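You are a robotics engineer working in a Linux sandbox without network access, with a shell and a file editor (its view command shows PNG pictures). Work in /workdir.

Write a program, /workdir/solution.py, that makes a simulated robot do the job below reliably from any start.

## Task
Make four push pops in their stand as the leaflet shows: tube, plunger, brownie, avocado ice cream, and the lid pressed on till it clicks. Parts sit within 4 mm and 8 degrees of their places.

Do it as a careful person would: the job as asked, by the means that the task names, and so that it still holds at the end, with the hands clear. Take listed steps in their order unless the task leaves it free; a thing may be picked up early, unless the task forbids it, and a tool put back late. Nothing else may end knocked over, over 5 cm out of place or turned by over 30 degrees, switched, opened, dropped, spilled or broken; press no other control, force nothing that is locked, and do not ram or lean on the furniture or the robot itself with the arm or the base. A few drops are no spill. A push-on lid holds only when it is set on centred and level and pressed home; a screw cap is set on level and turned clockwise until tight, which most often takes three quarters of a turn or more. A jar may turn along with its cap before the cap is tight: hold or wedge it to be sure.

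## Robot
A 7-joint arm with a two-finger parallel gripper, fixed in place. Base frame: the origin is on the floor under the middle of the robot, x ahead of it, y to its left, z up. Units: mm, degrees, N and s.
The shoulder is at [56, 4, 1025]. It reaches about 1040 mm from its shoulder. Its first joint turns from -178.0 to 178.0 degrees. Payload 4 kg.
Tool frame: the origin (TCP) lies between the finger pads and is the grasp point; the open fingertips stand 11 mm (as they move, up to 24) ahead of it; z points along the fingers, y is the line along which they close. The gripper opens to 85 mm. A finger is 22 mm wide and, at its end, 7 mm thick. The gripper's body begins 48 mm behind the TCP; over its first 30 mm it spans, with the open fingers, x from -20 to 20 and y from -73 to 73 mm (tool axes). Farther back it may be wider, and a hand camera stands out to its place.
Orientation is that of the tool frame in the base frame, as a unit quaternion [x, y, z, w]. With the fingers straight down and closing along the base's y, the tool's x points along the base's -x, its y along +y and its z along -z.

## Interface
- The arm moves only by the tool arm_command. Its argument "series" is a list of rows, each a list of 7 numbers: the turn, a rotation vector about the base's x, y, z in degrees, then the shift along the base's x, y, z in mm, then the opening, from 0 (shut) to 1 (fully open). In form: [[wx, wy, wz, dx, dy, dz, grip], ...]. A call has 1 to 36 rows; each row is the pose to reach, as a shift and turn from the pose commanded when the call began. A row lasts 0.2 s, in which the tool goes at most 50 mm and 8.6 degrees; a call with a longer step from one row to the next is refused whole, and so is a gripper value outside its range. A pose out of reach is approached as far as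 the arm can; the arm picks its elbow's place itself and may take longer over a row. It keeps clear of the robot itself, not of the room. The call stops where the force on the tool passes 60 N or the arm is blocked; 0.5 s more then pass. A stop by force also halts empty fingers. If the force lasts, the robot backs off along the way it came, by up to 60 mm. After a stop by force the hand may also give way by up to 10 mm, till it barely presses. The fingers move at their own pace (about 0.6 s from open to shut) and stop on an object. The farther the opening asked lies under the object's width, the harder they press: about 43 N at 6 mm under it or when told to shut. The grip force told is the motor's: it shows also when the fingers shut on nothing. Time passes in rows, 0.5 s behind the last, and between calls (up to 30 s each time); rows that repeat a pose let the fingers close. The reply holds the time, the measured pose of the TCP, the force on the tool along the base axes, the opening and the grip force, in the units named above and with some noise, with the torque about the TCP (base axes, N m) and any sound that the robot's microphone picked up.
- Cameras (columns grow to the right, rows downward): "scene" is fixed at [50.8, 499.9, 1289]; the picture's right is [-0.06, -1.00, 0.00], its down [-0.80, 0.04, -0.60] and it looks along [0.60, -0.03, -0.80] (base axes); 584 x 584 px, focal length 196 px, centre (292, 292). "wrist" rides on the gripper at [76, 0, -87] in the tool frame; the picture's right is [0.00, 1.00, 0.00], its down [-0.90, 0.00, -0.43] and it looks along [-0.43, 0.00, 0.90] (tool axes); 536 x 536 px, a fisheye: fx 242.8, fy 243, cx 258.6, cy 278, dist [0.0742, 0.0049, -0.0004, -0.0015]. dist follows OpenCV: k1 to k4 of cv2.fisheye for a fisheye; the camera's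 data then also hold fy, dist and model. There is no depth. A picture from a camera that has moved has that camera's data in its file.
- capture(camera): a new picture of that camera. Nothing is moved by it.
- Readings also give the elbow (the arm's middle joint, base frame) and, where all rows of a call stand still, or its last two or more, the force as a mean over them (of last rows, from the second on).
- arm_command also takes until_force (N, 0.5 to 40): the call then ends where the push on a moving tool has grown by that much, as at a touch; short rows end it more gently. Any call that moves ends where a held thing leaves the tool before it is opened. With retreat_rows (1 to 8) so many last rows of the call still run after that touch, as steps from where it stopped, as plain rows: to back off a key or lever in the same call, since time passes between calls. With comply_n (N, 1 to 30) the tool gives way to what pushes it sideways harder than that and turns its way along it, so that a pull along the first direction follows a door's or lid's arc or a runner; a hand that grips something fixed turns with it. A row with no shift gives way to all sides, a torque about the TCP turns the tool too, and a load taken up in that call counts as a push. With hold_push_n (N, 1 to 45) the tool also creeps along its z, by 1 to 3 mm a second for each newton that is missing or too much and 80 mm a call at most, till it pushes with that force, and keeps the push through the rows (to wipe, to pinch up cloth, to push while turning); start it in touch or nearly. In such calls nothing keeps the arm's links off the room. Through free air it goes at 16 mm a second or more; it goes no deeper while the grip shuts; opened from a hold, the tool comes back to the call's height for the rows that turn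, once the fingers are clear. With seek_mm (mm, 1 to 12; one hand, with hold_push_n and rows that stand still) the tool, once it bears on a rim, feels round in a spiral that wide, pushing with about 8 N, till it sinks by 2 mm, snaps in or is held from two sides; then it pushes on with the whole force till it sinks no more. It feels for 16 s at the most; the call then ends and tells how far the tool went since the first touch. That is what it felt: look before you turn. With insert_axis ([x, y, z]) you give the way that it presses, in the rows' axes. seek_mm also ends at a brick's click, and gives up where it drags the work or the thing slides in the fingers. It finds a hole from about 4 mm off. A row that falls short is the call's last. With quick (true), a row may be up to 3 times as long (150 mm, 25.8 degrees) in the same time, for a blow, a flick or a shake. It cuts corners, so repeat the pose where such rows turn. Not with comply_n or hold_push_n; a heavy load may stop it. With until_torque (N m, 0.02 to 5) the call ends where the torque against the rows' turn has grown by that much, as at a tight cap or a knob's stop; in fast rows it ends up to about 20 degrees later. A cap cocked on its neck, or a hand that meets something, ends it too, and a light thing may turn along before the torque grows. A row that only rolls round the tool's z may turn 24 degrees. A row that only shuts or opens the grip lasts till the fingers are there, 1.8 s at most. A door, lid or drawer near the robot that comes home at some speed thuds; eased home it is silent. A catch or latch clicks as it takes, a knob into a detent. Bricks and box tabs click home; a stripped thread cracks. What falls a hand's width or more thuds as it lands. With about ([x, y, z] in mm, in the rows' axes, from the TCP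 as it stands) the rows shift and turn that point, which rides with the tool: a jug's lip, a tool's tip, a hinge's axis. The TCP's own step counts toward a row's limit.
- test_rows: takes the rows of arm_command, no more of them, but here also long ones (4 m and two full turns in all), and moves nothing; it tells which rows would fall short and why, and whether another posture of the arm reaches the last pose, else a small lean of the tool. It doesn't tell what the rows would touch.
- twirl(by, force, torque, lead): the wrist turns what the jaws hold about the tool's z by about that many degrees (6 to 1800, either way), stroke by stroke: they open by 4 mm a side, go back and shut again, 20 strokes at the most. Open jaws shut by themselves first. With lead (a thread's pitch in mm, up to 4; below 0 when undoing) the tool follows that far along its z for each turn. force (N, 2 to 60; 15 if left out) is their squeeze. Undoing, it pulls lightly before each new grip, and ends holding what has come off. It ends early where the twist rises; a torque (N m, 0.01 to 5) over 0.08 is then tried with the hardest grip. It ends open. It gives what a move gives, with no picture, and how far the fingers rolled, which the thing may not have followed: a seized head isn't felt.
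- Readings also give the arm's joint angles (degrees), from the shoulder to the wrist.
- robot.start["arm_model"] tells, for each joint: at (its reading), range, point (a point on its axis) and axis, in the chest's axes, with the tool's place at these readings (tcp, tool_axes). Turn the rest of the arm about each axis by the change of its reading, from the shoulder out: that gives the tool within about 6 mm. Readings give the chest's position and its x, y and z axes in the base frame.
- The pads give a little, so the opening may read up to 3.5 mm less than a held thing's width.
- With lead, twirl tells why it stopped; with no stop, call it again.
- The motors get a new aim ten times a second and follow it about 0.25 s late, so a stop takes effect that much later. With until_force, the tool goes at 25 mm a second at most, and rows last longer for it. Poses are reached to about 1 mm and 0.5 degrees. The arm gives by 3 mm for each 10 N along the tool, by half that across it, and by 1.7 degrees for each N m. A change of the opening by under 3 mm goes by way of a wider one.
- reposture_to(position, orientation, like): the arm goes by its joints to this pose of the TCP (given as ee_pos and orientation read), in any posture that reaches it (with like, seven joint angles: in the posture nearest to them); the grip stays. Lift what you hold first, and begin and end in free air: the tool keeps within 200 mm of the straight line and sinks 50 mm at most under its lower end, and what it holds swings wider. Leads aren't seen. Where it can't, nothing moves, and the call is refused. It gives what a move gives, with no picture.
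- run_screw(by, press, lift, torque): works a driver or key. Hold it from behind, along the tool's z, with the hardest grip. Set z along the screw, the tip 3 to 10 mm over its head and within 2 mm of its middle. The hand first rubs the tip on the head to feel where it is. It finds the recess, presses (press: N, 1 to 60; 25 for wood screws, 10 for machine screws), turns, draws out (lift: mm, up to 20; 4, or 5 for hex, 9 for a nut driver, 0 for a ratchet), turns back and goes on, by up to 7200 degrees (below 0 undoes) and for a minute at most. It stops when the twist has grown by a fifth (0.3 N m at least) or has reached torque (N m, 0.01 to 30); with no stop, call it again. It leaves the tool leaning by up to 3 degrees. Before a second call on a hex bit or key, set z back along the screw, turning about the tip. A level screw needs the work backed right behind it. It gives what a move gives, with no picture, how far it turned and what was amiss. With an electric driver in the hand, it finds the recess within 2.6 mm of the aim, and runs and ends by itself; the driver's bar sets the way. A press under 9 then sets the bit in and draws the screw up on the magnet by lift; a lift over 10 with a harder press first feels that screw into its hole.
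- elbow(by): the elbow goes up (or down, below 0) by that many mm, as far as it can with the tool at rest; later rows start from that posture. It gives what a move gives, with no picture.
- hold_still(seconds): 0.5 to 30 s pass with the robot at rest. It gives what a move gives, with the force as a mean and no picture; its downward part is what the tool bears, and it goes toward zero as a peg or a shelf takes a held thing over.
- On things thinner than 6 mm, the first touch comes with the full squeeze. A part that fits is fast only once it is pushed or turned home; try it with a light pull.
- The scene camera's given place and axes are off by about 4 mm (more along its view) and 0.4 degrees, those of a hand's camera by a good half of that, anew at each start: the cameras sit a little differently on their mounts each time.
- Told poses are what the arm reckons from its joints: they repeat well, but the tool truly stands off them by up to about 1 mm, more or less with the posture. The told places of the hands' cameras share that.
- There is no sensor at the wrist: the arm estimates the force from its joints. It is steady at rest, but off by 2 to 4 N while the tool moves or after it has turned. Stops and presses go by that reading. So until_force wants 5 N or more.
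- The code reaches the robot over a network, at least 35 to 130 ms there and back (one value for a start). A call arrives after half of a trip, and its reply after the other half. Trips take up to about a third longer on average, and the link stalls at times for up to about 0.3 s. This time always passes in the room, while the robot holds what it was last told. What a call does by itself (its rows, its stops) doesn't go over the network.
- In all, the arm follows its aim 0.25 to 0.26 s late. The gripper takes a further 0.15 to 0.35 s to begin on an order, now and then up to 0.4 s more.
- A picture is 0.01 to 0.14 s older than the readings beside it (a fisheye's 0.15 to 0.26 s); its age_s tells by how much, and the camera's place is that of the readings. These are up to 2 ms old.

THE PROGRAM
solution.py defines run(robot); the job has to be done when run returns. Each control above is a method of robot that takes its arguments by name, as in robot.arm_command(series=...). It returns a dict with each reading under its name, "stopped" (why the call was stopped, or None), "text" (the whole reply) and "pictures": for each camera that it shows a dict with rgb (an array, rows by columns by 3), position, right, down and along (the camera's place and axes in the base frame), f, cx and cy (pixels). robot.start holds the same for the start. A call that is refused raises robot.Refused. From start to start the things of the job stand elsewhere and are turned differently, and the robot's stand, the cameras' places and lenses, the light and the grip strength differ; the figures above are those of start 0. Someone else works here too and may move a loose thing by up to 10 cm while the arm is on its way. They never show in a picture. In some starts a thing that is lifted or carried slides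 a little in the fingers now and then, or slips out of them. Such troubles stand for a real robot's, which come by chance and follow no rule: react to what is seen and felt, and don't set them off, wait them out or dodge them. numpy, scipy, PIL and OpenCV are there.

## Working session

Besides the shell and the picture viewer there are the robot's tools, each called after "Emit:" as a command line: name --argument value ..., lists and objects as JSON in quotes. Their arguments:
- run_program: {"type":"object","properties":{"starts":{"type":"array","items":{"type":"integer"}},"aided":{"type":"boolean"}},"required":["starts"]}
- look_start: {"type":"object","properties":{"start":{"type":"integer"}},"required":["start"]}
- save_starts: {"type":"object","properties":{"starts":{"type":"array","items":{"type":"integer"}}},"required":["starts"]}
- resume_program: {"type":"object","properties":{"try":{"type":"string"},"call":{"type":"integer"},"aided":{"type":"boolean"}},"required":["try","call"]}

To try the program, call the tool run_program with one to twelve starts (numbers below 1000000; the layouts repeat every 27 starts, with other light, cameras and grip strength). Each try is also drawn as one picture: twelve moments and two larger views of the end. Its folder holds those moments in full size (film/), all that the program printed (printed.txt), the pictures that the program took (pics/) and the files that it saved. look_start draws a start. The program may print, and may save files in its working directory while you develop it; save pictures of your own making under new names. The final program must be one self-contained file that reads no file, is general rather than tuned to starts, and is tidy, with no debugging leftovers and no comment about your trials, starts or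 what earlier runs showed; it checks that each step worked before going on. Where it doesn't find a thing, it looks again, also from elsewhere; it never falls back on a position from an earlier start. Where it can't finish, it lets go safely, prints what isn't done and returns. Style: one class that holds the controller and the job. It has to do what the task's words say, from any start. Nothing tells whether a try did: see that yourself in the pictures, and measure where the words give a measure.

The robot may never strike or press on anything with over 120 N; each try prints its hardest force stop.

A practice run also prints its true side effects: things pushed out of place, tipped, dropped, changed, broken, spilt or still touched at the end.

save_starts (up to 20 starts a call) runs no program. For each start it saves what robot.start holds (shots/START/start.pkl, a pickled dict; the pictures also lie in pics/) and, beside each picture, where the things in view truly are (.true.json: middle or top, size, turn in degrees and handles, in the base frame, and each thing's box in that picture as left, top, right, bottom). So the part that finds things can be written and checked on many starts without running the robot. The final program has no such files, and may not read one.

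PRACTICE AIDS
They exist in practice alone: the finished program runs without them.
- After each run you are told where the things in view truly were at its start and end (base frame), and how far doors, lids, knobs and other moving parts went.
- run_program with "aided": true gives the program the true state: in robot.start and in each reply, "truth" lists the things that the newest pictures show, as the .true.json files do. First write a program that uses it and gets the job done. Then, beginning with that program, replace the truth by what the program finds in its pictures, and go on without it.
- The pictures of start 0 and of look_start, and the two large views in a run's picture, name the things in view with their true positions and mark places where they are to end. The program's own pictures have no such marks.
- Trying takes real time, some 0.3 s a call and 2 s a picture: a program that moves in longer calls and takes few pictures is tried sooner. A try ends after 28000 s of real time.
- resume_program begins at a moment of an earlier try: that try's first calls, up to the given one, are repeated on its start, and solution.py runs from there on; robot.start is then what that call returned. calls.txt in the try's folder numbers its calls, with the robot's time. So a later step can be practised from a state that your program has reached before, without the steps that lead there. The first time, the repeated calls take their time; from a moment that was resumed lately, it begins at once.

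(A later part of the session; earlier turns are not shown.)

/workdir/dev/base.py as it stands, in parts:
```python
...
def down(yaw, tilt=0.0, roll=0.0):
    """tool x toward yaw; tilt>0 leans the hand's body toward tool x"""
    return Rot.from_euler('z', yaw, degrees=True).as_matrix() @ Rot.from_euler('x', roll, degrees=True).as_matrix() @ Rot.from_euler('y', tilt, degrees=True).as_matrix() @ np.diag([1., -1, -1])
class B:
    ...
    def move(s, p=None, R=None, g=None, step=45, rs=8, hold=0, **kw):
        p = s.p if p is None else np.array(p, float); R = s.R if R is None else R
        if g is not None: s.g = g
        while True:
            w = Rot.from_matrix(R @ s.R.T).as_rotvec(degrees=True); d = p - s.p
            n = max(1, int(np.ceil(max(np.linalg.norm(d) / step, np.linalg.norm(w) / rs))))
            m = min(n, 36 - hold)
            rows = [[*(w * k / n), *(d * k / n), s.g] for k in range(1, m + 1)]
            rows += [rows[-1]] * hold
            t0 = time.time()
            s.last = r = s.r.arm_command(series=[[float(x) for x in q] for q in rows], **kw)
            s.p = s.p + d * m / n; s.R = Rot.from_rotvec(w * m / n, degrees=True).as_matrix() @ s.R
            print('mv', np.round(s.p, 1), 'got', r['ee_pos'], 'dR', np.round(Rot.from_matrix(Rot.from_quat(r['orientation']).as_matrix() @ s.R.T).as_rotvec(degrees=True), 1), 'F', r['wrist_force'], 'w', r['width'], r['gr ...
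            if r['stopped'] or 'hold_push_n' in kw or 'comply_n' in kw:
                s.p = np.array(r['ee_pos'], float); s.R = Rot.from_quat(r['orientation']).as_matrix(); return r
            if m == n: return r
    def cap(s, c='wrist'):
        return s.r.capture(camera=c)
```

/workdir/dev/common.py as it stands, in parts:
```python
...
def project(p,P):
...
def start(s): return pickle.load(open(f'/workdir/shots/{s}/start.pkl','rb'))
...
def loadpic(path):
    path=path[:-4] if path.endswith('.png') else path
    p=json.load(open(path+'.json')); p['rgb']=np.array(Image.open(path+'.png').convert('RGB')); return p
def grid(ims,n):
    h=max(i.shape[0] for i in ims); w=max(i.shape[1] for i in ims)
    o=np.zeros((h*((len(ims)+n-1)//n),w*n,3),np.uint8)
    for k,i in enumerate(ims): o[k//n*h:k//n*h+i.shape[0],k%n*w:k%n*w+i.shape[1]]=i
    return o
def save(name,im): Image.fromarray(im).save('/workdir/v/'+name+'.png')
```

```bash
cd /workdir; ls runs/004_start10 runs/004_start10/*/; cut -c1-400 runs/004_start10/printed.txt | head -50; grep -o "{'name': 'push pop lid[^}]*}" runs/004_start10/printed.txt | sort -u; grep -o "'name': '[^']*'" runs/004_start10/printed.txt | sort | uniq -c; head -5 runs/004_start10/calls.txt
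```

```text
runs/004_start10:
calls.txt
film
film.png
pics
printed.txt
solution.py

runs/004_start10/film/:
00_0s.png
01_6s.png
02_11s.png
03_18s.png
04_24s.png
05_26s.png
06_30s.png
07_32s.png
08_34s.png
09_35s.png
10_37s.png
11_37s.png

runs/004_start10/pics/:
000_scene.json
000_scene.png
000_wrist.json
000_wrist.png
004_wrist.json
004_wrist.png
006_wrist.json
006_wrist.png
008_wrist.json
008_wrist.png
011_wrist.json
011_wrist.png
013_wrist.json
013_wrist.png
015_wrist.json
015_wrist.png
018_wrist.json
018_wrist.png
021_wrist.json
021_wrist.png
025_scene.json
025_scene.png
027_scene.json
027_scene.png
029_scene.json
029_scene.png
031_scene.json
031_scene.png
033_scene.json
033_scene.png
035_scene.json
035_scene.png
036_wrist.json
036_wrist.png
038_scene.json
038_scene.png
039_wrist.json
039_wrist.png
[{'name': 'push pop stand', 'centre': [585.0, 0.0, 786.0], 'size': [330.0, 96.0, 92.0], 'yaw': -90.0, 'tilt': 0, 'foot_top_z': [740.0, 832.0]}, {'name': 'push pop tube', 'centre': [395.0, 208.0, 777.0], 'size': [50.0, 50.0, 74.0], 'yaw': -177.0, 'tilt': 0, 'foot_top_z': [740.0, 814.0]}, {'name': 'plunger', 'centre': [385.0, 109.0, 753.0], 'size': [43.0, 43.0, 72.0], 'yaw': -180.0, 'tilt': 74, 'foo
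mv [ 435.    0. 1080.] got [434.1, 0.4, 1079.7] dR [-0.4  0.1  0.1] F [-0.3, -0.8, -1.1] w 85.1 0.3 q [   2    9    3   91    0   81 -100] None t 2.8 []
t: 2.8
ee_pos: [434.1, 0.4, 1079.7]
orientation: [-0.643, 0.765, -0.002, -0.003]
wrist_force: [-0.3, -0.8, -1.1]
torque: [0.08, 0.38, 0.23]
width: 85.1
gripper_force: 0.3
joint angles: [2.5, 8.7, 2.8, 90.7, 0.0, 80.6, -99.6]
elbow: [124.0, -3.1, 1440.8]
joints allow a turn about the tool's z of: [80.0, -280.0]
chest position: [-0.1, 0.1, 1024.8]
chest axes: [[1.0, 0.0, 0.0], [0.0, 1.0, 0.0], [0.0, 0.0, 1.0]] dict_keys(['stopped', 'text', 't', 'ee_pos', 'orientation', 'wrist_force', 'torque', 'width', 'gripper_force', 'joint angles', 'elbow', "joints allow a turn about the tool's z of", 'chest position', 'chest axes', 'truth', 'pictures']) dict_keys([])
mv [ 485.    0. 1050.] got [484.5, 0.2, 1050.3] dR [ 0.  -0.1  0.2] F [-1.9, 0.2, -1.4] w 85.1 0.1 q [ -7  17 -10  86   3  77  -2] None t 6.0 []
2.3304600715637207 taken dict_keys(['stopped', 'text', 'taken', 'truth', 'pictures']) [{'name': 'push pop stand', 'centre': [585.0, 0.0, 786.0], 'size': [330.0, 96.0, 92.0], 'yaw': -90.0, 'tilt': 0, 'foot_top_z': [740.0, 832.0]}, {'name': 'push pop tube', 'centre': [395.0, 208.0, 777.0], 'size': [50.0, 50.0, 74.0], 'yaw': -177.0, 'tilt': 0, 'foot_top_z': [740.0, 814.0]}, {'name': 'plunger', 'centr
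mv [485. 250. 950.] got [484.5, 250.1, 950.1] dR [-0.2  0.  -0.1] F [-0.1, -0.2, -1.7] w 85.1 0.0 q [ 22  30 -13  85   8  66 -37] None t 7.8 []
[]
mv [485. 250. 850.] got [484.1, 249.8, 849.9] dR [0. 0. 0.] F [0.0, 1.0, 0.2] w 85.1 0.2 q [ 22  38 -13  93  10  50 -39] None t 9.2 []
[{'name': 'push pop stand', 'centre': [585.0, 0.0, 786.0], 'size': [330.0, 96.0, 92.0], 'yaw': -90.0, 'tilt': 0, 'foot_top_z': [740.0, 832.0]}, {'name': 'push pop tube', 'centre': [395.0, 208.0, 777.0], 'size': [50.0, 50.0, 74.0], 'yaw': -177.0, 'tilt': 0, 'foot_top_z': [740.0, 814.0]}, {'name': 'plunger', 'centre': [385.0, 109.0, 753.0], 'size': [43.0, 43.0, 72.0], 'yaw': -180.0, 'tilt': 74, 'foo
mv [435.  50. 880.] got [434.7, 49.5, 880.2] dR [ 0.1 -0.2  0. ] F [-1.8, 1.2, -1.3] w 85.1 0.2 q [ -3  23 -14 113   8  44 -15] None t 11.1 []
mv [585.   0. 880.] got [584.6, -0.2, 879.4] dR [-0.   0.1 -0.1] F [0.3, 1.7, -1.8] w 85.1 0.1 q [ -8  39 -13  84  10  58  -8] None t 12.7 []
mv [585.   0. 950.] got [584.5, -0.6, 950.5] dR [ 0.2  0.  -0.1] F [-0.4, -0.3, 0.2] w 85.1 0.1 q [-20  38 -36  77  23  72  73] None t 15.7 []
mv [ 535. -250.  950.] got [533.9, -251.0, 950.0] dR [ 0.3 -0.  -0.3] F [-1.2, -0.7, -0.3] w 85.1 0.1 q [-48  40 -37  74  24  73 100] None t 17.8 []
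[{'name': 'push pop stand', 'centre': [585.0, 0.0, 786.0], 'size': [330.0, 96.0, 92.0], 'yaw': -90.0, 'tilt': 0, 'foot_top_z': [740.0, 832.0]}, {'name': 'push pop tube', 'centre': [395.0, 208.0, 777.0], 'size': [50.0, 50.0, 74.0], 'yaw': -177.0, 'tilt': 0, 'foot_top_z': [740.0, 814.0]}, {'name': 'plunger', 'centre': [385.0, 109.0, 753.0], 'size': [43.0, 43.0, 72.0], 'yaw': -180.0, 'tilt': 74, 'foo
mv [ 535.    0. 1000.] got [534.5, -0.2, 1000.6] dR [-0.4 -0.2  0.1] F [-0.7, 0.6, -1.3] w 85.1 0.1 q [-30  33 -50  82  26  76 108] None t 19.6 []
mv [735.   0. 950.] got [734.7, 0.3, 950.2] dR [0.1 0.3 0. ] F [1.1, -0.4, -0.7] w 85.1 0.0 q [-12  44 -38  76  57  56 108] None t 21.3 []
mv [ 535.    0. 1050.] got [535.1, 0.0, 1050.2] dR [-0. -0.  0.] F [2.3, 1.4, -2.2] w 85.1 0.1 q [-24  28 -40  76  18  83  75] None t 23.8 []
mv [ 380.  280. 1100.] got [379.1, 280.1, 1099.9] dR [-0.3 -0.1 -0.1] F [-1.0, -0.2, -1.0] w 85.1 0.1 q [  7  23 -52  77  18  89  62] None t 26.0 []
mv [ 380.  280. 1100.] got [379.5, 279.9, 1100.0] dR [-0.1 -0.1  0. ] F [-0.2, 0.2, -1.5] w 85.1 0.0 q [ 13  20 -42  78  13  87  22] None t 27.9 []
mv [ 380.  280. 1100.] got [380.0, 279.7, 1100.2] dR [ 0.1  0.1 -0.3] F [-0.7, -0.3, -1.8] w 85.1 0.2 q [ 19  18 -32  78   9  87 -20] None t 29.7 []
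mv [ 380.  280. 1100.] got [379.9, 280.2, 1100.7] dR [0.2 0.1 0.1] F [-0.6, 0.8, -2.2] w 85.1 0.1 q [ 25  17 -23  78   6  86 -62] None t 31.6 []
mv [ 380.  280. 1100.] got [379.5, 280.5, 1100.3] dR [ 0.1 -0.2 -0. ] F [-0.7, -0.3, -1.0] w 85.1 0.1 q [  31   16  -15   78    4   86 -105] None t 33.5 []
mv [ 380.  280. 1100.] got [379.7, 280.3, 1100.5] dR [ 0.1 -0.2  0.1] F [0.4, 1.5, 0.0] w 43.2 0.0 q [  31   16  -15   78    4   86 -105] None t 35.4 []
mv [ 380.  280. 1100.] got [379.7, 280.3, 1100.4] dR [ 0.1 -0.2  0.1] F [0.3, 1.4, 0.0] w 8.2 0.1 q [  31   16  -15   78    4   86 -105] None t 36.7 []
     12 'name': 'avocado ice cream round'
     16 'name': 'brownie round'
     16 'name': 'plunger'
      4 'name': 'push pop stand'
     16 'name': 'push pop tube'
1 2.8 s arm_command
2 6.0 s arm_command
3 6.0 s capture
4 7.8 s arm_command
5 7.9 s capture
```

View /workdir/runs/004_start10/film.png

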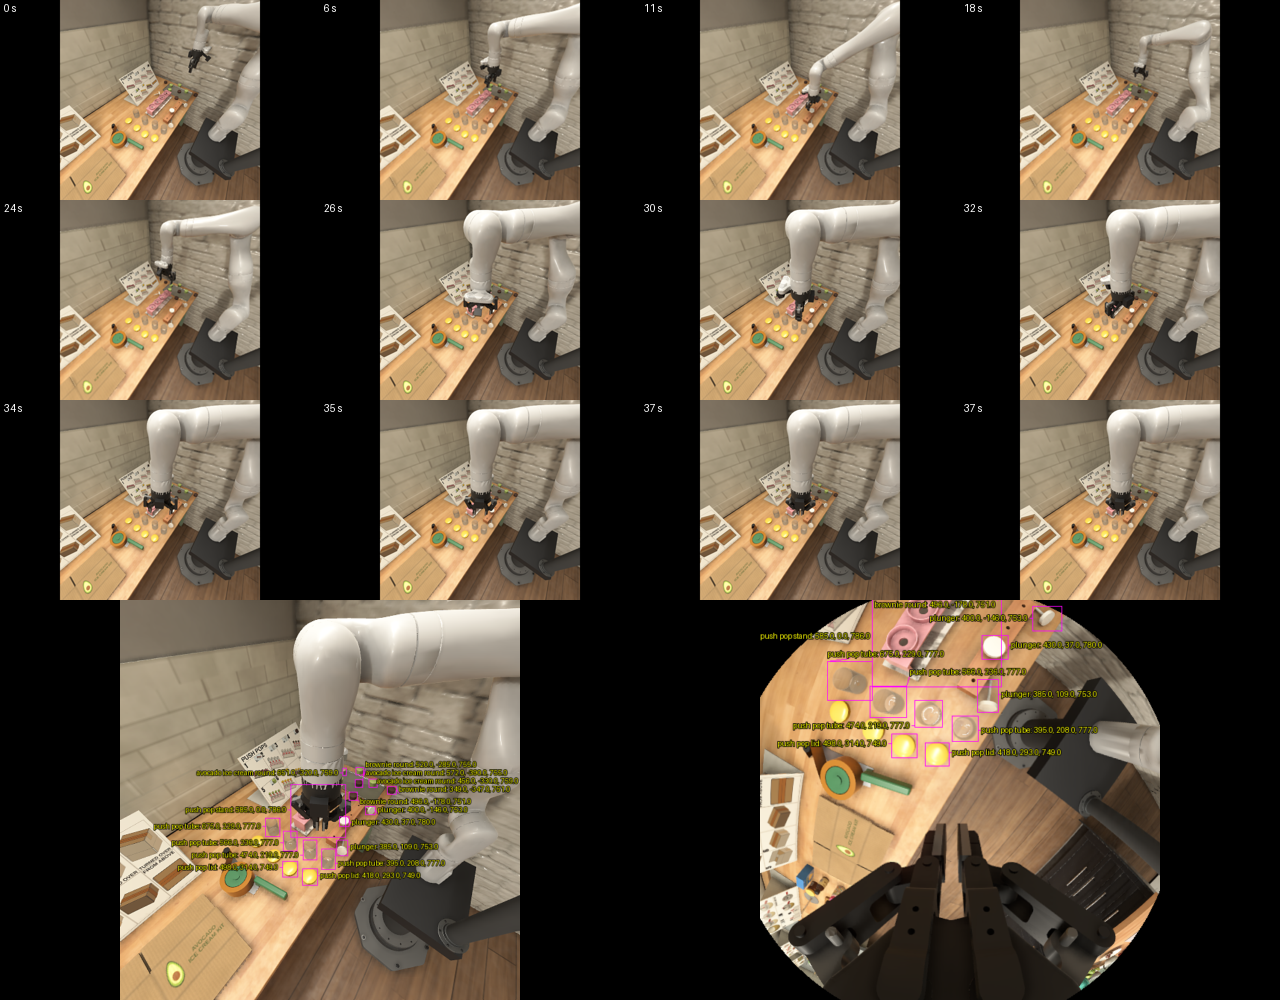

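```bash
cd /workdir; cat > dev/show.py <<'E'
import sys; sys.path.insert(0,'/workdir/dev')
from common import *
import glob
# show.py run out cols scale crop names...
run,out,cols,sc,crop=sys.argv[1:6]
d=glob.glob(f'/workdir/runs/{run}*')[0]
ims=[]
for n in sys.argv[6:]:
    f=sorted(glob.glob(f'{d}/pics/{int(n):03d}_*.png'))[0]
    im=np.array(Image.open(f).convert('RGB'))
    if crop!='-':
        a,b,c,e=map(int,crop.split(',')); im=im[b:e,a:c]
    im=cv2.resize(im,None,fx=float(sc),fy=float(sc),interpolation=cv2.INTER_CUBIC)
    cv2.putText(im,n,(5,20),0,0.6,(255,255,0),2); ims.append(im)
save(out,grid(ims,int(cols)))
E
python3 dev/show.py 004 a 2 1.7 0,0,536,440 8 11 13 21; python3 dev/show.py 004 b 2 1.3 0,0,536,440 4 6 15 18
```

```text
(no output)
```

View /workdir/v/a.png

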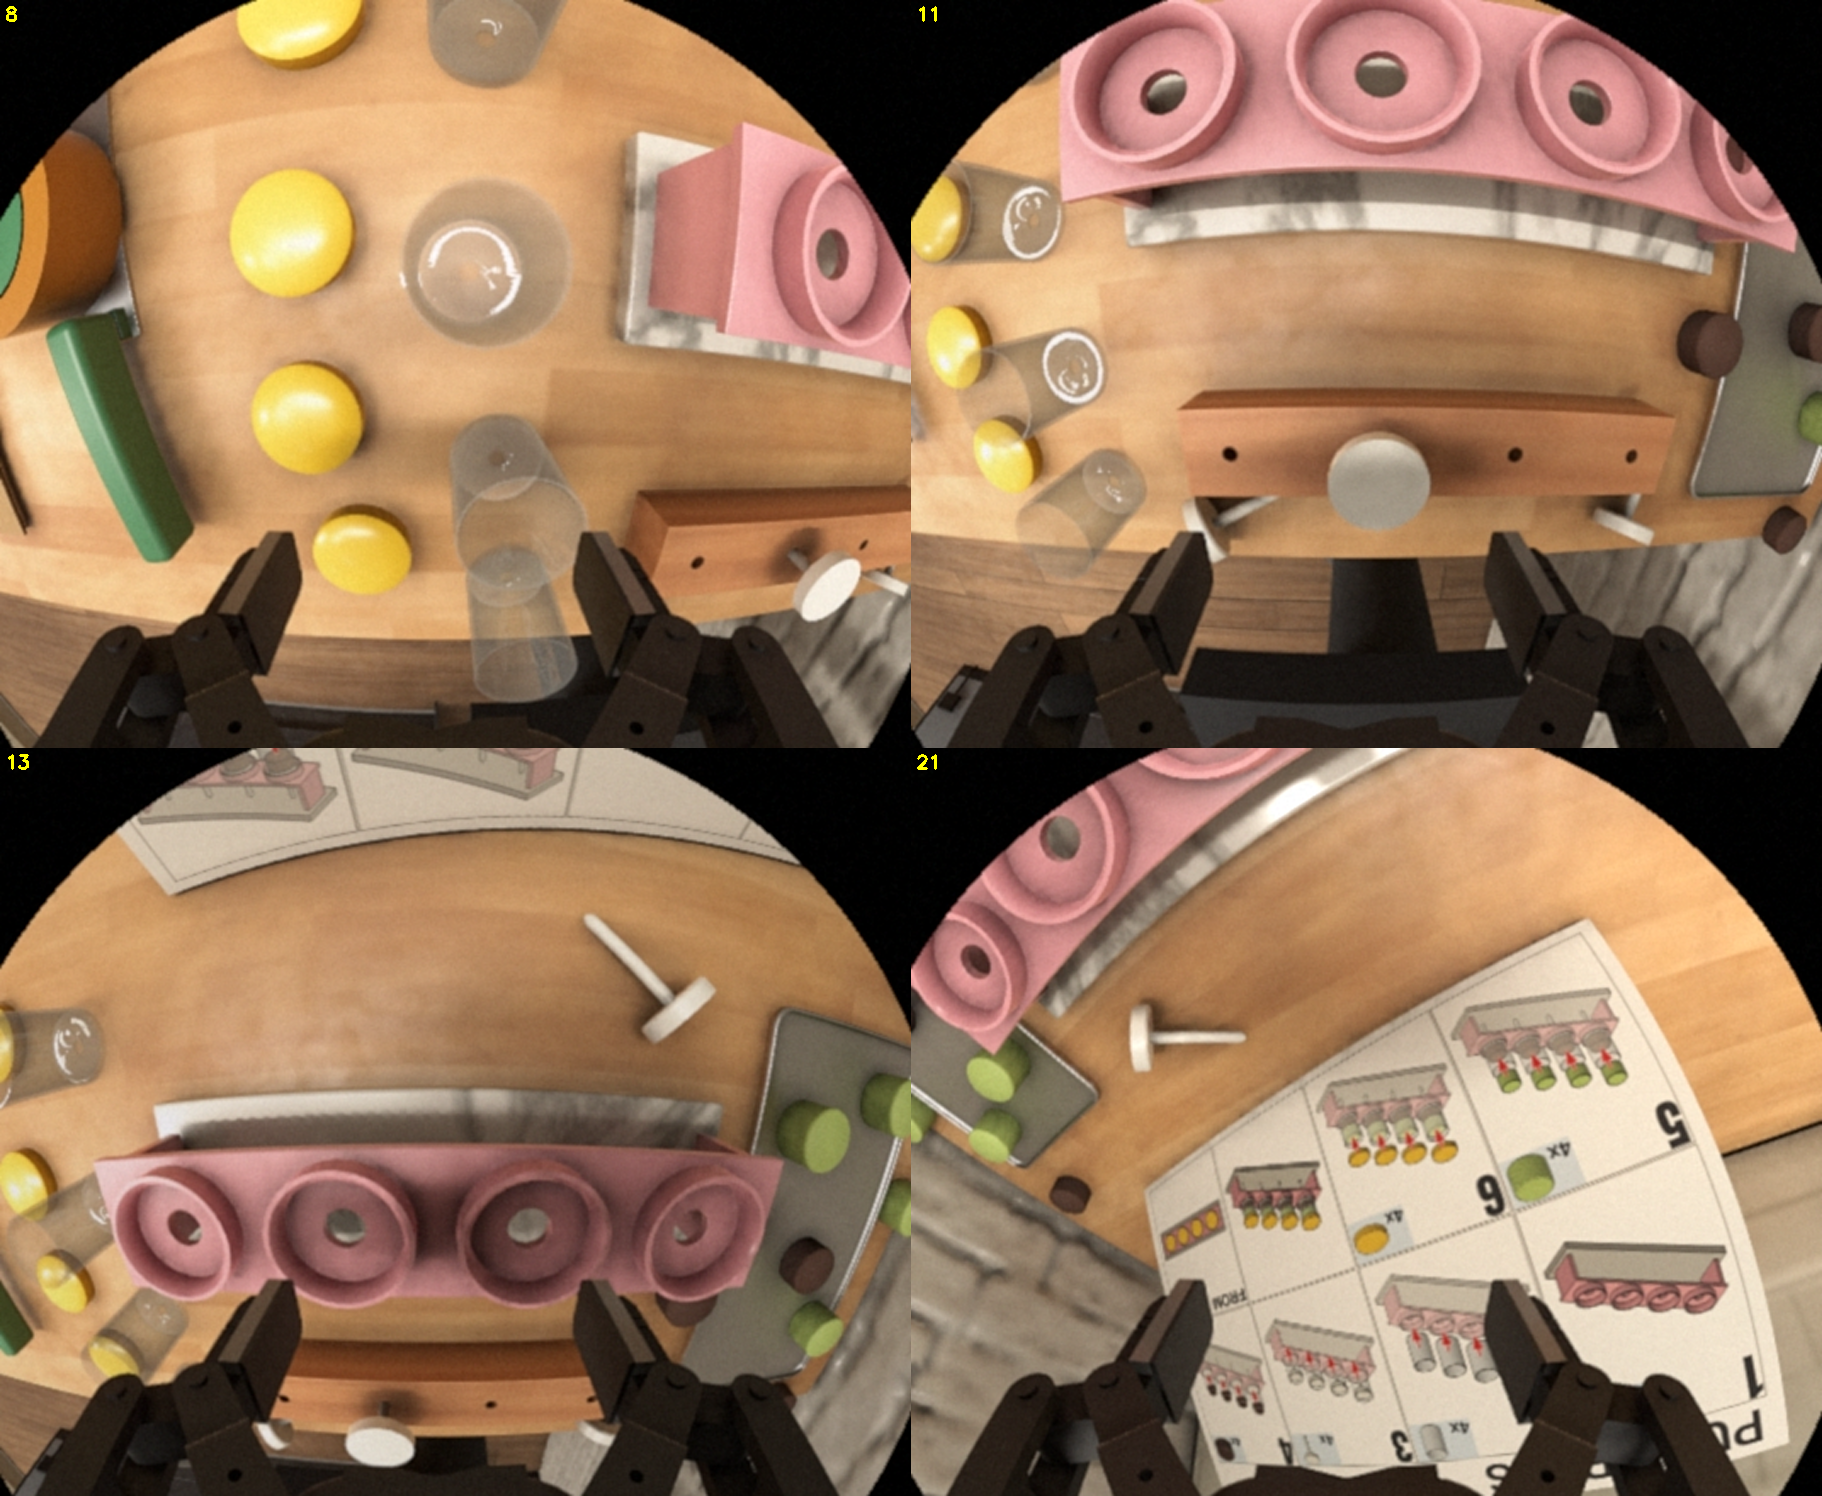

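View /workdir/v/b.png

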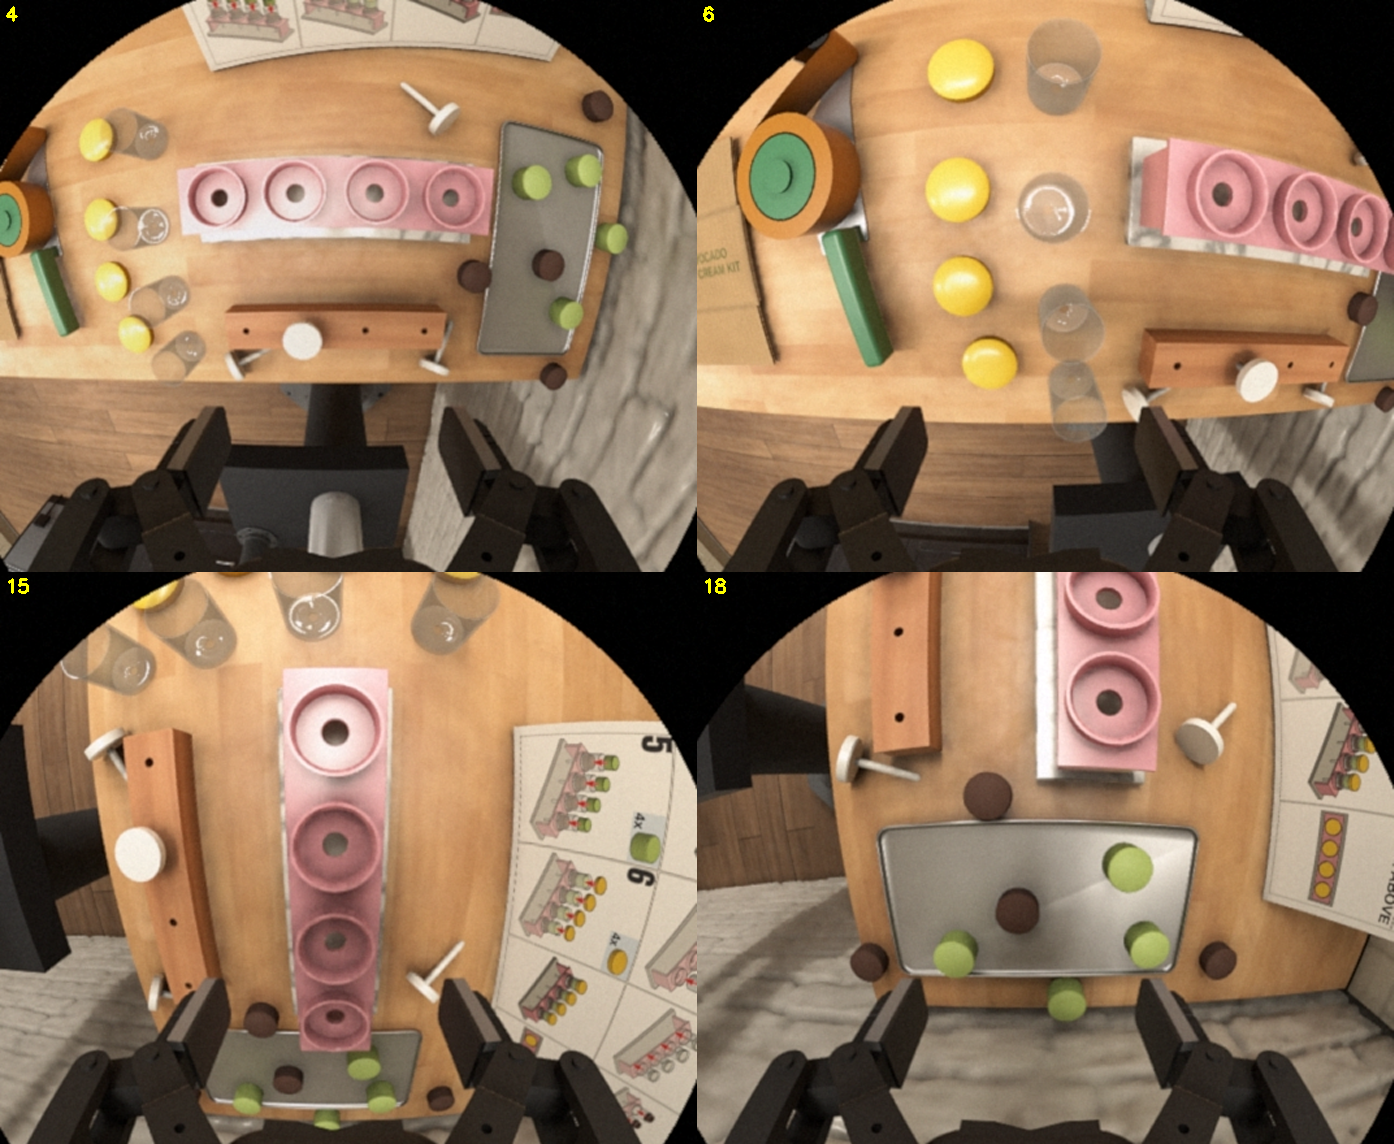

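```bash
cd /workdir/dev; cat > fit0.py <<'E'
from common import *
from scipy.optimize import least_squares
from scipy.spatial.transform import Rotation as Rot
from scipy import ndimage as ndi
def adj(p,x):
    q=dict(p); R=np.array([p['right'],p['down'],p['along']])
    q['position']=np.array(p['position'])+x[:3]@R
    R=Rot.from_rotvec(x[3:6],degrees=True).as_matrix()@R
    q['right'],q['down'],q['along']=R; return q
def edges(im,a,n,k):
    s=np.arange(-k,k+.01,.5); t=np.stack([-n[:,1],n[:,0]],1)
    pr=0
    for o in (-1,0,1):
        m=(a[:,None]+s[None,:,None]*n[:,None]+o*t[:,None]).astype(np.float32)
        pr=pr+cv2.remap(im,m[...,0],m[...,1],cv2.INTER_CUBIC)/3
    g=np.linalg.norm(pr[:,2:]-pr[:,:-2],axis=-1)
    i=g[:,1:-1].argmax(1)+1; r=np.arange(len(a))
    l,c,h=g[r,i-1],g[r,i],g[r,i+1]
    ok=(c>=l)&(c>=h)&(c>6)
    return s[1:-1][i]+.25*(l-h)/np.minimum(l-2*c+h,-1e-6),ok
def circ(c,r,n=40):
    a=np.arange(n)*2*np.pi/n; e=np.stack([np.cos(a),np.sin(a),0*a],1)
    return np.array(c)+r*e,np.stack([-e[:,1],e[:,0],0*a],1)
def fit(pics,model,x,prior,ks=(5,3,2,2,2),cam=None):
    x0=x.copy()
    A=lambda p,x: adj(p,x[:6] if cam is None else cam)
    for k in ks:
        obs=[]
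        P,T=model(x)
        for p in pics:
            q=A(p,x); a=project(q,P); t=project(q,P+T*.1)-a; t/=np.linalg.norm(t,axis=1)[:,None]; n=np.stack([t[:,1],-t[:,0]],1)
            d,ok=edges(p['rgb'].astype(np.float32),a,n,k)
            ok&=(np.hypot(a[:,0]-258,a[:,1]-278)<270)&(a[:,1]<308)&(a.min(1)>5)&(a[:,0]<530)
            obs.append((a+d[:,None]*n,n,ok))
        def res(x):
            P,_=model(x)
            return np.concatenate([((project(A(p,x),P)-e)*n).sum(1)[ok] for p,(e,n,ok) in zip(pics,obs)]+[(x-x0)/prior])
        r=least_squares(res,x,loss='cauchy',f_scale=.4); x=r.x
    print(np.round(x,2),np.median(abs(r.fun)),len(r.fun))
    return x
def ray(p,px):
    d=(np.array(px,float)-[p['cx'],p['cy']])/[p['f'],p.get('fy',p['f'])]
    R=np.array([p['right'],p['down'],p['along']])
    if p.get('model')!='fisheye':
        v=np.array([*d,1]); return v/np.linalg.norm(v)@R
    r=np.linalg.norm(d); th=r
    for _ in range(20): t2=th*th; k=p['dist']; th=r/(1+t2*(k[0]+t2*(k[1]+t2*(k[2]+t2*k[3]))))
    return np.array([*(d/r*np.sin(th)),np.cos(th)])@R
def tri(obs):
    A=0;b=0
    for p,px in obs:
        d=ray(p,px); M=np.eye(3)-np.outer(d,d); A=A+M; b=b+M@np.array(p['position'])
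    return np.linalg.solve(A,b).round(1)
def onz(p,px,z):
    d=ray(p,px); o=np.array(p['position']); return (o+d*(z-o[2])/d[2]).round(1)
if __name__=='__main__':
    L={n:loadpic(f'../runs/004_start10/pics/{n:03d}_wrist') for n in (4,6,8,11,13,15,18,21,0)}
    pics=[L[n] for n in (4,6,8,11,13,15,18,21)]
    print(tri([(L[15],(335/1.3,(731-572)/1.3)),(L[4],(219/1.3,198/1.3)),(L[11],((1165-911)/1.7,92/1.7))]))
    def model(x):
        cx,cy,yaw,sp,zh,rh=x[6:12]
        o=[circ([cx-np.sin(np.radians(yaw))*sp*k,cy+sp*k,zh],rh,24) for k in(-1.5,-.5,.5,1.5)]
        return [np.vstack(a) for a in zip(*o)]
    x=fit(pics,model,np.array([0,0,0,0,0,0,585,0,0,75,820,8.]),np.array([10]*12))
    def model2(x):
        cx,cy,yaw,sp,zh,rh,zt,ri,ro=x[6:]
        o=[circ([cx-np.sin(np.radians(yaw))*sp*k,cy+sp*k,z],r,n) for k in(-1.5,-.5,.5,1.5) for z,r,n in((zh,rh,24),(zt,ri,48),(zt,ro,48))]
        return [np.vstack(a) for a in zip(*o)]
    x=fit(pics,model2,np.r_[x,832,27.5,30.5],np.array([10]*15),ks=(3,2,2,2,2))
    np.save('cam10.npy',x[:6])
    L={n:adj(p,x) for n,p in L.items()}
    print('rack hole',tri([(L[15],(149/1.3,(762-572)/1.3)),(L[8],(697/1.7,562/1.7)),(L[11],((1230-911)/1.7,454/1.7))]))
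    print('rack corners',[onz(L[11],((a-911)/1.7,b/1.7),776) for a,b in((1179,408),(1186,496),(1673,417),(1661,492),(1515,455),(1631,457),(1222,454),(1238,454))])
    print('table end',[onz(L[18],((a-697)/1.3,(b-572)/1.3),740) for a,b in((1000,1006),(1250,997),(1345,988),(880,1005))])
    print('leaf bottom',[onz(L[21],((a-911)/1.7,(b-748)/1.7),740) for a,b in((1589,920),(1146,1190))])
    S=loadpic('../runs/004_start10/pics/000_scene')
    print('leaf top',tri([(L[21],((1787-911)/1.7,(1443-748)/1.7)),(S,(754-584,226))]))
    print('plunger',[onz(L[13],(a/1.7,(b-748)/1.7),z) for a,b,z in((587,916,743),(645,1026,761),(654,1042,763),(715,990,763),(703,978,761),(625,963,751),(634,955,751))])
    print('lid',[onz(L[8],(a/1.7,b/1.7),z) for a,b,z in((230,235,752),(354,232,752),(292,169,752),(292,296,752))])
    ims=[]
    for n,c,z in((8,(566,236),745),(8,(474,219),745),(8,(675,229),745),(8,(566,236),814),(8,(474,219),814),(6,(566,236),814)):
        X,Y=np.meshgrid(np.arange(35,-35,-.2),np.arange(35,-35,-.2),indexing='ij')
        m=project(L[n],np.dstack([X+c[0],Y+c[1],X*0+z])).astype(np.float32)
        im=cv2.remap(L[n]['rgb'],m[...,0],m[...,1],cv2.INTER_CUBIC); im=np.clip((im.astype(float)-im.mean((0,1)))*3+128,0,255).astype(np.uint8)
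        im[::25,::25]=(255,0,0); ims.append(im)
    save('a',grid(ims,3))
E
python3 fit0.py
cat > kin0.py <<'E'
from common import *
from base import down
from scipy.spatial.transform import Rotation as Rot
M=start(10)['arm_model']; print(M)
at=np.array(M['at']);pt=np.array(M['point'])+[0,0,1024.8];ax=np.array(M['axis'])
def fk(q):
    R=np.eye(3);t=np.zeros(3);P=[];A=[]
    for i in range(7):
        P.append(R@pt[i]+t);A.append(R@ax[i])
        r=Rot.from_rotvec(ax[i]*np.radians(q[i]-at[i])).as_matrix()
        t=t+R@(pt[i]-r@pt[i]);R=R@r
    p=R@(np.array(M['tcp'])+[0,0,1024.8])+t
    P=np.array(P);A=np.array(A)
    return p,R@np.array(M['tool_axes']).T,np.vstack([np.cross(A,p-P).T/1000,A.T]),P
q=at.copy();p,R,_,_=fk(q)
for tp,tR,real in [([435,0,1080],down(-100),'2 9 3 91 0 81 -100'),([485,0,1050],down(0),'-7  17 -10  86   3  77  -2'),([485,250,950],down(0),'22  30 -13  85   8  66 -37'),([485,250,850],down(0),'22  38 -13  93  10  50 -39'),([435,50,880],down(0),''),([585,0,880],down(0),'-8  39 -13  84  10  58  -8'),([585,0,950],down(90),'-20  38 -36  77  23  72  73'),([535,-250,950],down(90),'-48  40 -37  74  24  73 100'),([535,0,1000],down(130),'-30  33 -50  82  26  76 108'),([735,0,950],down(150,30),'-12  44 -38  76  57  56 108'),([535,0,1050],down(90),'-24  28 -40  76  18  83  75'),([380,280,1100],down(120),'7  23 -52  77  18  89  62'),([380,280,1100],down(30),''),([380,280,1100],down(-60),'31   16  -15   78    4   86 -105')]:
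    p0,R0=p,R; w=Rot.from_matrix(tR@R0.T).as_rotvec()
    for k in np.linspace(0,1,40):
        for _ in range(3):
            p,R,J,P=fk(q)
            e=np.r_[(p0+(tp-p0)*k-p)/1000,Rot.from_matrix(Rot.from_rotvec(w*k).as_matrix()@R0@R.T).as_rotvec()]
            q+=np.degrees(np.linalg.pinv(J)@e)
    print(q.round(0),real,P[3].round(0))
print(fk(np.zeros(7))[0],fk(np.zeros(7))[1].round(3),fk(np.zeros(7))[3].round(1),fk(np.zeros(7))[2][3:].round(3))
E
python3 kin0.py
```

```text
[585.5 114.5 817.5]
[ 1.1200e+00  2.2000e-01 -9.2000e-01  2.8000e-01 -6.0000e-02 -1.0000e-02
  5.8535e+02 -5.6000e-01 -4.0000e-02  7.5930e+01  8.1862e+02  8.8300e+00] 0.2312522937756883 453
[ 1.1600e+00  1.0800e+00 -2.7000e+00  3.2000e-01 -5.0000e-02 -2.0000e-02
  5.8530e+02 -7.2000e-01 -8.0000e-02  7.6010e+01  8.2047e+02  8.8300e+00
  8.3501e+02  2.7460e+01  3.0010e+01] 0.24256698754545905 1798
rack hole [430.7 108.9 783.4]
rack corners [array([453.2, 135.4, 776. ]), array([401.9, 140.3, 776. ]), array([ 452.1, -140.2,  776. ]), array([ 402.7, -148.7,  776. ]), array([426.8, -40.5, 776. ]), array([ 426.4, -116.2,  776. ]), array([427.4, 115.2, 776. ]), array([427.3, 106.4, 776. ])]
table end [array([ 494.6, -416.9,  740. ]), array([ 833.4, -418.5,  740. ]), array([1043. , -421.3,  740. ]), array([ 336.6, -421.2,  740. ])]
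leaf bottom [array([757.9, 149.8, 740. ]), array([ 802.9, -283.2,  740. ])]
leaf top [ 900.   157.8 1015.6]
plunger [array([726.2, -78.8, 743. ]), array([ 669.6, -106.9,  761. ]), array([ 662., -112.,  763.]), array([ 693.8, -145.8,  763. ]), array([ 699.1, -138.9,  761. ]), array([701.9, -97.7, 751. ]), array([ 706.8, -102.6,  751. ])]
lid [array([588.4, 342.5, 752. ]), array([583.9, 284.6, 752. ]), array([614.2, 311.3, 752. ]), array([557.7, 314.4, 752. ])]
{'at': [-12.09, 12.84, 21.82, 82.21, -4.75, 85.84, -146.26], 'range': [[-175.0, 175.0], [-126.0, 126.0], [-175.0, 175.0], [2.0, 145.0], [-175.0, 175.0], [-117.0, 117.0], [-175.0, 175.0]], 'point': [[60.0, 0.0, -128.4], [58.9, -5.3, 0.0], [103.2, -21.3, 205.1], [152.4, -25.8, 409.7], [328.8, -136.0, 394.2], [416.7, -194.6, 386.5], [416.9, -194.5, 219.1]], 'axis': [[0.0, 0.0, 1.0], [0.2095, 0.9778, 0.0], [-0.2172, 0.0466, -0.975], [0.5488, 0.8318, -0.0826], [-0.8292, 0.5543, 0.0722], [0.5557, 0.8314, 0.0], [-0.0003, 0.0002, 1.0]], 'slides': [False, False, False, False, False, False, False], 'tcp': [416.9, -194.5, 77.0], 'tool_axes': [[-1.0, 0.0004, -0.0003], [0.0004, 1.0, -0.0002], [0.0003, -0.0002, -1.0]]}
[  2.   9.   2.  91.  -0.  81. -99.] 2 9 3 91 0 81 -100 [ 125.   -3. 1441.]
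[ -8.  17. -11.  86.   3.  77.  -3.] -7  17 -10  86   3  77  -2 [ 179.  -23. 1428.]
[ 21.  31. -15.  85.   8.  66. -37.] 22  30 -13  85   8  66 -37 [ 261.   71. 1388.]
[ 22.  38. -13.  93.  11.  51. -39.] 22  38 -13  93  10  50 -39 [ 301.   90. 1358.]
[ -4.  23. -15. 113.   8.  45. -16.]  [ 223.  -17. 1412.]
[ -8.  39. -13.  84.  10.  58.  -7.] -8  39 -13  84  10  58  -8 [ 320.  -41. 1353.]
[-20.  39. -37.  77.  23.  72.  72.] -20  38 -36  77  23  72  73 [ 302.  -98. 1355.]
[-48.  40. -37.  74.  24.  73. 100.] -48  40 -37  74  24  73 100 [ 237. -203. 1348.]
[-30.  33. -50.  82.  26.  77. 108.] -30  33 -50  82  26  76 108 [ 252. -119. 1380.]
[-12.  44. -38.  76.  58.  56. 107.] -12  44 -38  76  57  56 108 [ 344.  -67. 1328.]
[-25.  28. -41.  75.  18.  83.  75.] -24  28 -40  76  18  83  75 [ 235.  -88. 1397.]
[  7.  23. -53.  77.  18.  89.  62.] 7  23 -52  77  18  89  62 [ 218.   10. 1415.]
[ 18.  18. -33.  78.  10.  87. -20.]  [ 185.   34. 1425.]
[  29.   16.  -17.   78.    5.   86. -106.] 31   16  -15   78    4   86 -105 [ 165.   51. 1429.]
[5.98067259e+01 1.33601202e+00 2.06941992e+03] [[-1.  0. -0.]
 [-0. -1.  0.]
 [-0.  0.  1.]] [[ 6.0000e+01  0.0000e+00  8.9640e+02]
 [ 6.0000e+01 -5.4000e+00  1.0248e+03]
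 [ 6.0000e+01 -1.1800e+01  1.2351e+03]
 [ 5.9900e+01 -5.4000e+00  1.4455e+03]
 [ 5.9900e+01  1.0000e+00  1.6540e+03]
 [ 5.9900e+01  1.2000e+00  1.7599e+03]
 [ 5.9900e+01  1.4000e+00  1.9273e+03]] [[ 0.  0.  0.  0.  0.  0.  0.]
 [ 0.  1.  0.  1.  0.  1. -0.]
 [ 1.  0. -1. -0. -1. -0. -1.]]
```

View /workdir/v/a.png

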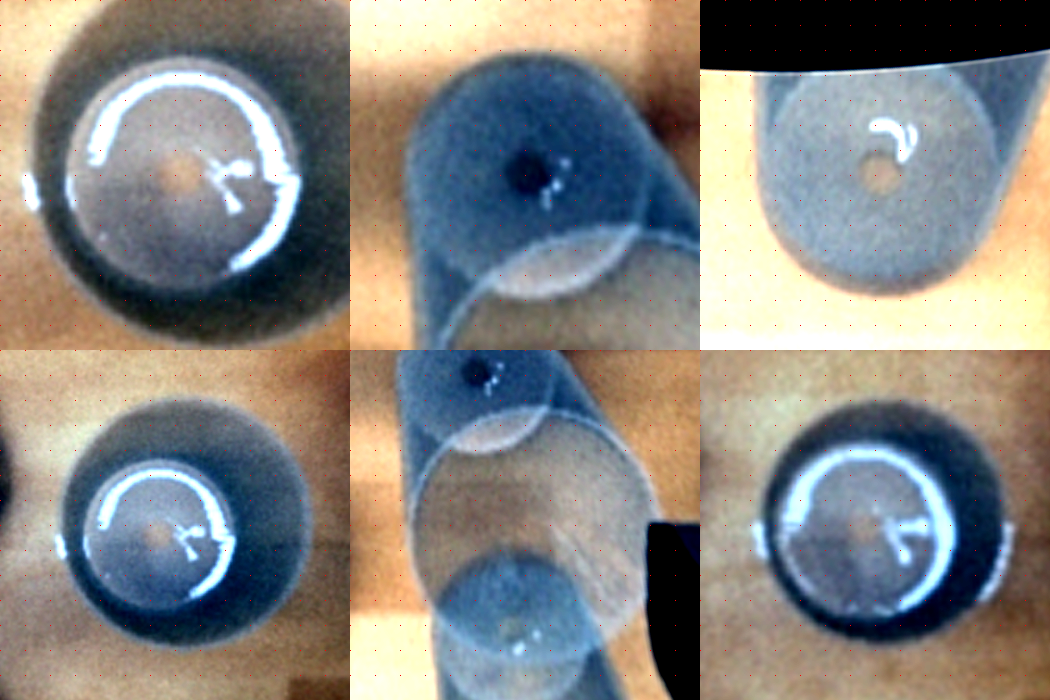

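```bash
cd /workdir; sed -i "s/\[l for l in r\['text'\].split('\\\\n') if 'ound' in l or 'hear' in l\]/[l for l in r['text'].split('\\\\n') if l.split(':')[0] not in ('t','ee_pos','orientation','wrist_force','torque','width','gripper_force','joint angles','elbow','chest position','chest axes') and 'joints allow' not in l]/; s/, 'q', np.round(r\['joint angles'\]).astype(int)//" dev/base.py
cat dev/base.py - > solution.py <<'E'
def run(robot):
    b = B(robot)
    def tr(name, near):
        r=b.cap()
        print('   TRUTH', [(t['name'],t['centre'],t['tilt'],t['size']) for t in r['truth'] if name in t['name'] and np.hypot(t['centre'][0]-near[0],t['centre'][1]-near[1])<30])
    b.move([480,0,1000], down(0))
    for w in (85,60,43,5):
        b.move([495,0,790], down(0), g=w/85, hold=3)
        b.move([495,0,740], step=2, until_force=6)
        print('   STILL', robot.hold_still(seconds=0.5)['wrist_force'])
    b.move([495,0,900])
    for (x,y),sy in (((566,236),114),((474,219),38),((675,229),-38)):
        b.move([x,y,900],g=70/85); b.move([x,y,815]); b.move(g=46/85,hold=2); b.move([x,y,1000])
        b.move([585,sy,1000]); b.move([585,sy,915]); tr('tube',(585,sy))
        b.move([585,sy,888],step=3,until_force=6); b.move(g=60/85,hold=2); b.move([585,sy,940]); tr('tube',(585,sy)); b.move([x,y,940])
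    # standing plunger
    b.move([430,37,940],g=60/85); b.move([430,37,832]); b.move(g=39/85,hold=2); b.move([430,37,1000]); b.move([585,114,1000]); tr('plunger',(585,114))
    b.move([585,114,925]); tr('plunger',(585,114)); b.move([585,114,910],step=2,until_force=6); b.move(g=50/85,hold=2); b.move([585,114,940]); tr('',(585,114))
    # lying plunger
    b.move([680,-123,940],down(44,-35),g=65/85)
    R=down(44,-35); c=np.array([679,-123,762.]); 
    b.move(c-R[:,2]*70); tr('plunger',(701,-100)); b.move(c-R[:,2]*16); b.move(g=39/85,hold=2); tr('plunger',(701,-100)); b.move(b.p+[0,0,230])
    R=down(0,39); c=np.array([585,38,990.]); b.move(c-R[:,2]*16,R); tr('plunger',(585,38))
E
```

```text
(no output)
```

Emit:
run_program --starts '[10]' --aided true

```text
start 10: the program ran to its end; ended at 108 s after 71 calls; force stops 1, the hardest at 62 N; side effects: none; picture: runs/005_start10/film.png
truly, at the start (base frame, mm): push pop stand middle [585.0, 0.0, 786.0], turned -90.0 degrees; push pop tube middle [395.0, 208.0, 777.0], turned -177.0 degrees; plunger middle [385.0, 109.0, 753.0], turned -180.0 degrees; brownie round middle [349.0, -347.0, 751.0], turned 98.0 degrees; avocado ice cream round middle [456.0, -330.0, 759.0], turned 110.0 degrees; push pop tube middle [474.0, 219.0, 777.0], turned -3.0 degrees; plunger middle [430.0, 37.0, 780.0], turned -90.0 degrees; brownie round middle [496.0, -178.0, 751.0], turned 115.0 degrees; avocado ice cream round middle [572.0, -390.0, 755.0], turned -105.0 degrees; push pop tube middle [566.0, 236.0, 777.0], turned -73.0 degrees; plunger middle [400.0, -146.0, 753.0], turned -112.0 degrees; brownie round middle [749.0, -346.0, 751.0], turned 170.0 degrees; avocado ice cream round middle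 [621.0, -240.0, 759.0], turned -65.0 degrees; push pop tube middle [675.0, 229.0, 777.0], turned -62.0 degrees; plunger middle [701.0, -100.0, 752.0], turned -48.0 degrees; brownie round middle [520.0, -285.0, 755.0], turned 4.0 degrees
truly, at the end (base frame, mm): push pop stand middle [586.0, 0.0, 786.0], turned -90.0 degrees; push pop tube middle [395.0, 208.0, 777.0], turned -177.0 degrees; plunger middle [385.0, 109.0, 753.0], turned -180.0 degrees; brownie round middle [349.0, -347.0, 751.0], turned 98.0 degrees; avocado ice cream round middle [456.0, -330.0, 759.0], turned 110.0 degrees; push pop tube middle [586.0, 38.0, 855.0], turned -1.0 degrees; plunger middle [587.0, 114.0, 797.0], turned -90.0 degrees; brownie round middle [496.0, -178.0, 751.0], turned 115.0 degrees; avocado ice cream round middle [572.0, -390.0, 755.0], turned -105.0 degrees; push pop tube middle [587.0, 114.0, 855.0], turned -70.0 degrees; plunger middle [400.0, -146.0, 753.0], turned -112.0 degrees; brownie round middle [749.0, -346.0, 751.0], turned 170.0 degrees; avocado ice cream round middle [621.0, -240.0, 759.0], turned -65.0 degrees; push pop tube middle [585.0, -38.0, 855.0], turned -65.0 degrees; plunger middle [701.0, -100.0, 752.0], turned -48.0 degrees; brownie round middle [520.0, -285.0, 755.0], turned 4.0 degrees
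ger', [585.0, 114.0, 948.0], 1, [43.0, 43.0, 72.0])]
mv [585. 114. 925.] got [585.4, 114.3, 925.4] dR [ 0.  -0.1  0. ] F [0.3, 1.1, 0.0] w 42.2 13.8 None t 90.8 []
   TRUTH [('plunger', [585.0, 114.0, 874.0], 1, [43.0, 43.0, 72.0])]
mv [585. 114. 910.] got [585.3, 114.7, 914.2] dR [0. 0. 0.] F [0.4, -0.3, 3.7] w 42.2 13.9 stopped in row 8: the force on the tool changed by as much as was asked; the commanded pose now lies on the row's line, as far along as the tool got t 93.1 ["stopped in row 8: the force on the tool changed by as much as was asked; the commanded pose now lies on the row's line, as far along as the tool got"]
mv [585.3 114.7 914.2] got [585.3, 114.7, 914.2] dR [0. 0. 0.] F [-0.3, -1.0, 2.6] w 50.5 0.1 None t 94.7 ['mean force: [0.09, -0.94, 2.67]']
mv [585. 114. 940.] got [585.1, 113.0, 940.4] dR [0. 0. 0.] F [-0.8, -2.2, -0.3] w 50.5 0.0 None t 95.5 []
   TRUTH [('plunger', [585.0, 114.0, 797.0], 0, [43.0, 43.0, 72.0]), ('push pop tube', [585.0, 114.0, 855.0], 0, [50.0, 50.0, 74.0])]
mv [ 680. -123.  940.] got [680.0, -122.1, 939.2] dR [0.2 0.2 0.1] F [-1.0, 0.2, 1.3] w 65.7 0.0 None t 98.3 []
mv [ 650.1 -150.9  819.3] got [653.6, -150.8, 824.8] dR [ 0.4 -0.1 -0.3] F [5.1, 0.3, 9.9] w 65.3 0.1 None t 99.5 []
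   TRUTH [('plunger', [701.0, -100.0, 752.0], 74, [43.0, 43.0, 72.0])]
mv [ 672.4 -129.4  775.1] got [667.5, -146.7, 810.9] dR [2.3 2.8 1.1] F [-9.9, -1.1, 6.6] w 66.7 4.7 stopped in row 2: the force on the tool passed its limit at 62 N (the readings are from after the stop); the commanded pose is now the measured one t 100.8 ['stops so far: 1, the hardest at 62 N', 'stopped in row 2: the force on the tool passed its limit at 62 N (the readings are from after the stop); the commanded pose is now the measured one']
mv [ 667.5 -146.7  810.9] got [669.9, -140.2, 817.8] dR [-0.4 -0.6 -0.6] F [-8.0, 8.2, 15.5] w 41.2 7.2 None t 102.4 ['mean force: [-7.41, 5.84, 12.56]', 'stops so far: 1, the hardest at 62 N']
   TRUTH [('plunger', [701.0, -100.0, 752.0], 74, [43.0, 43.0, 72.0])]
mv [ 667.5 -146.7 1040.9] got [670.7, -149.4, 1040.2] dR [-0.8 -1.4 -0.7] F [-3.0, 0.1, 1.3] w 38.9 0.0 None t 105.0 ['stops so far: 1, the hardest at 62 N']
mv [ 595.1   38.  1002.4] got [619.4, -18.6, 1013.4] dR [  7.7 -20.5  11.6] F [2.5, 0.8, 0.9] w 38.9 0.0 None t 107.4 ['out of reach, approached as far as the arm can: row 8 (row 8: joint 6 at its end (1 is at the shoulder); short by 4.0 mm and 1.0 degrees)', 'stops so far: 1, the hardest at 62 N']
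   TRUTH []
```

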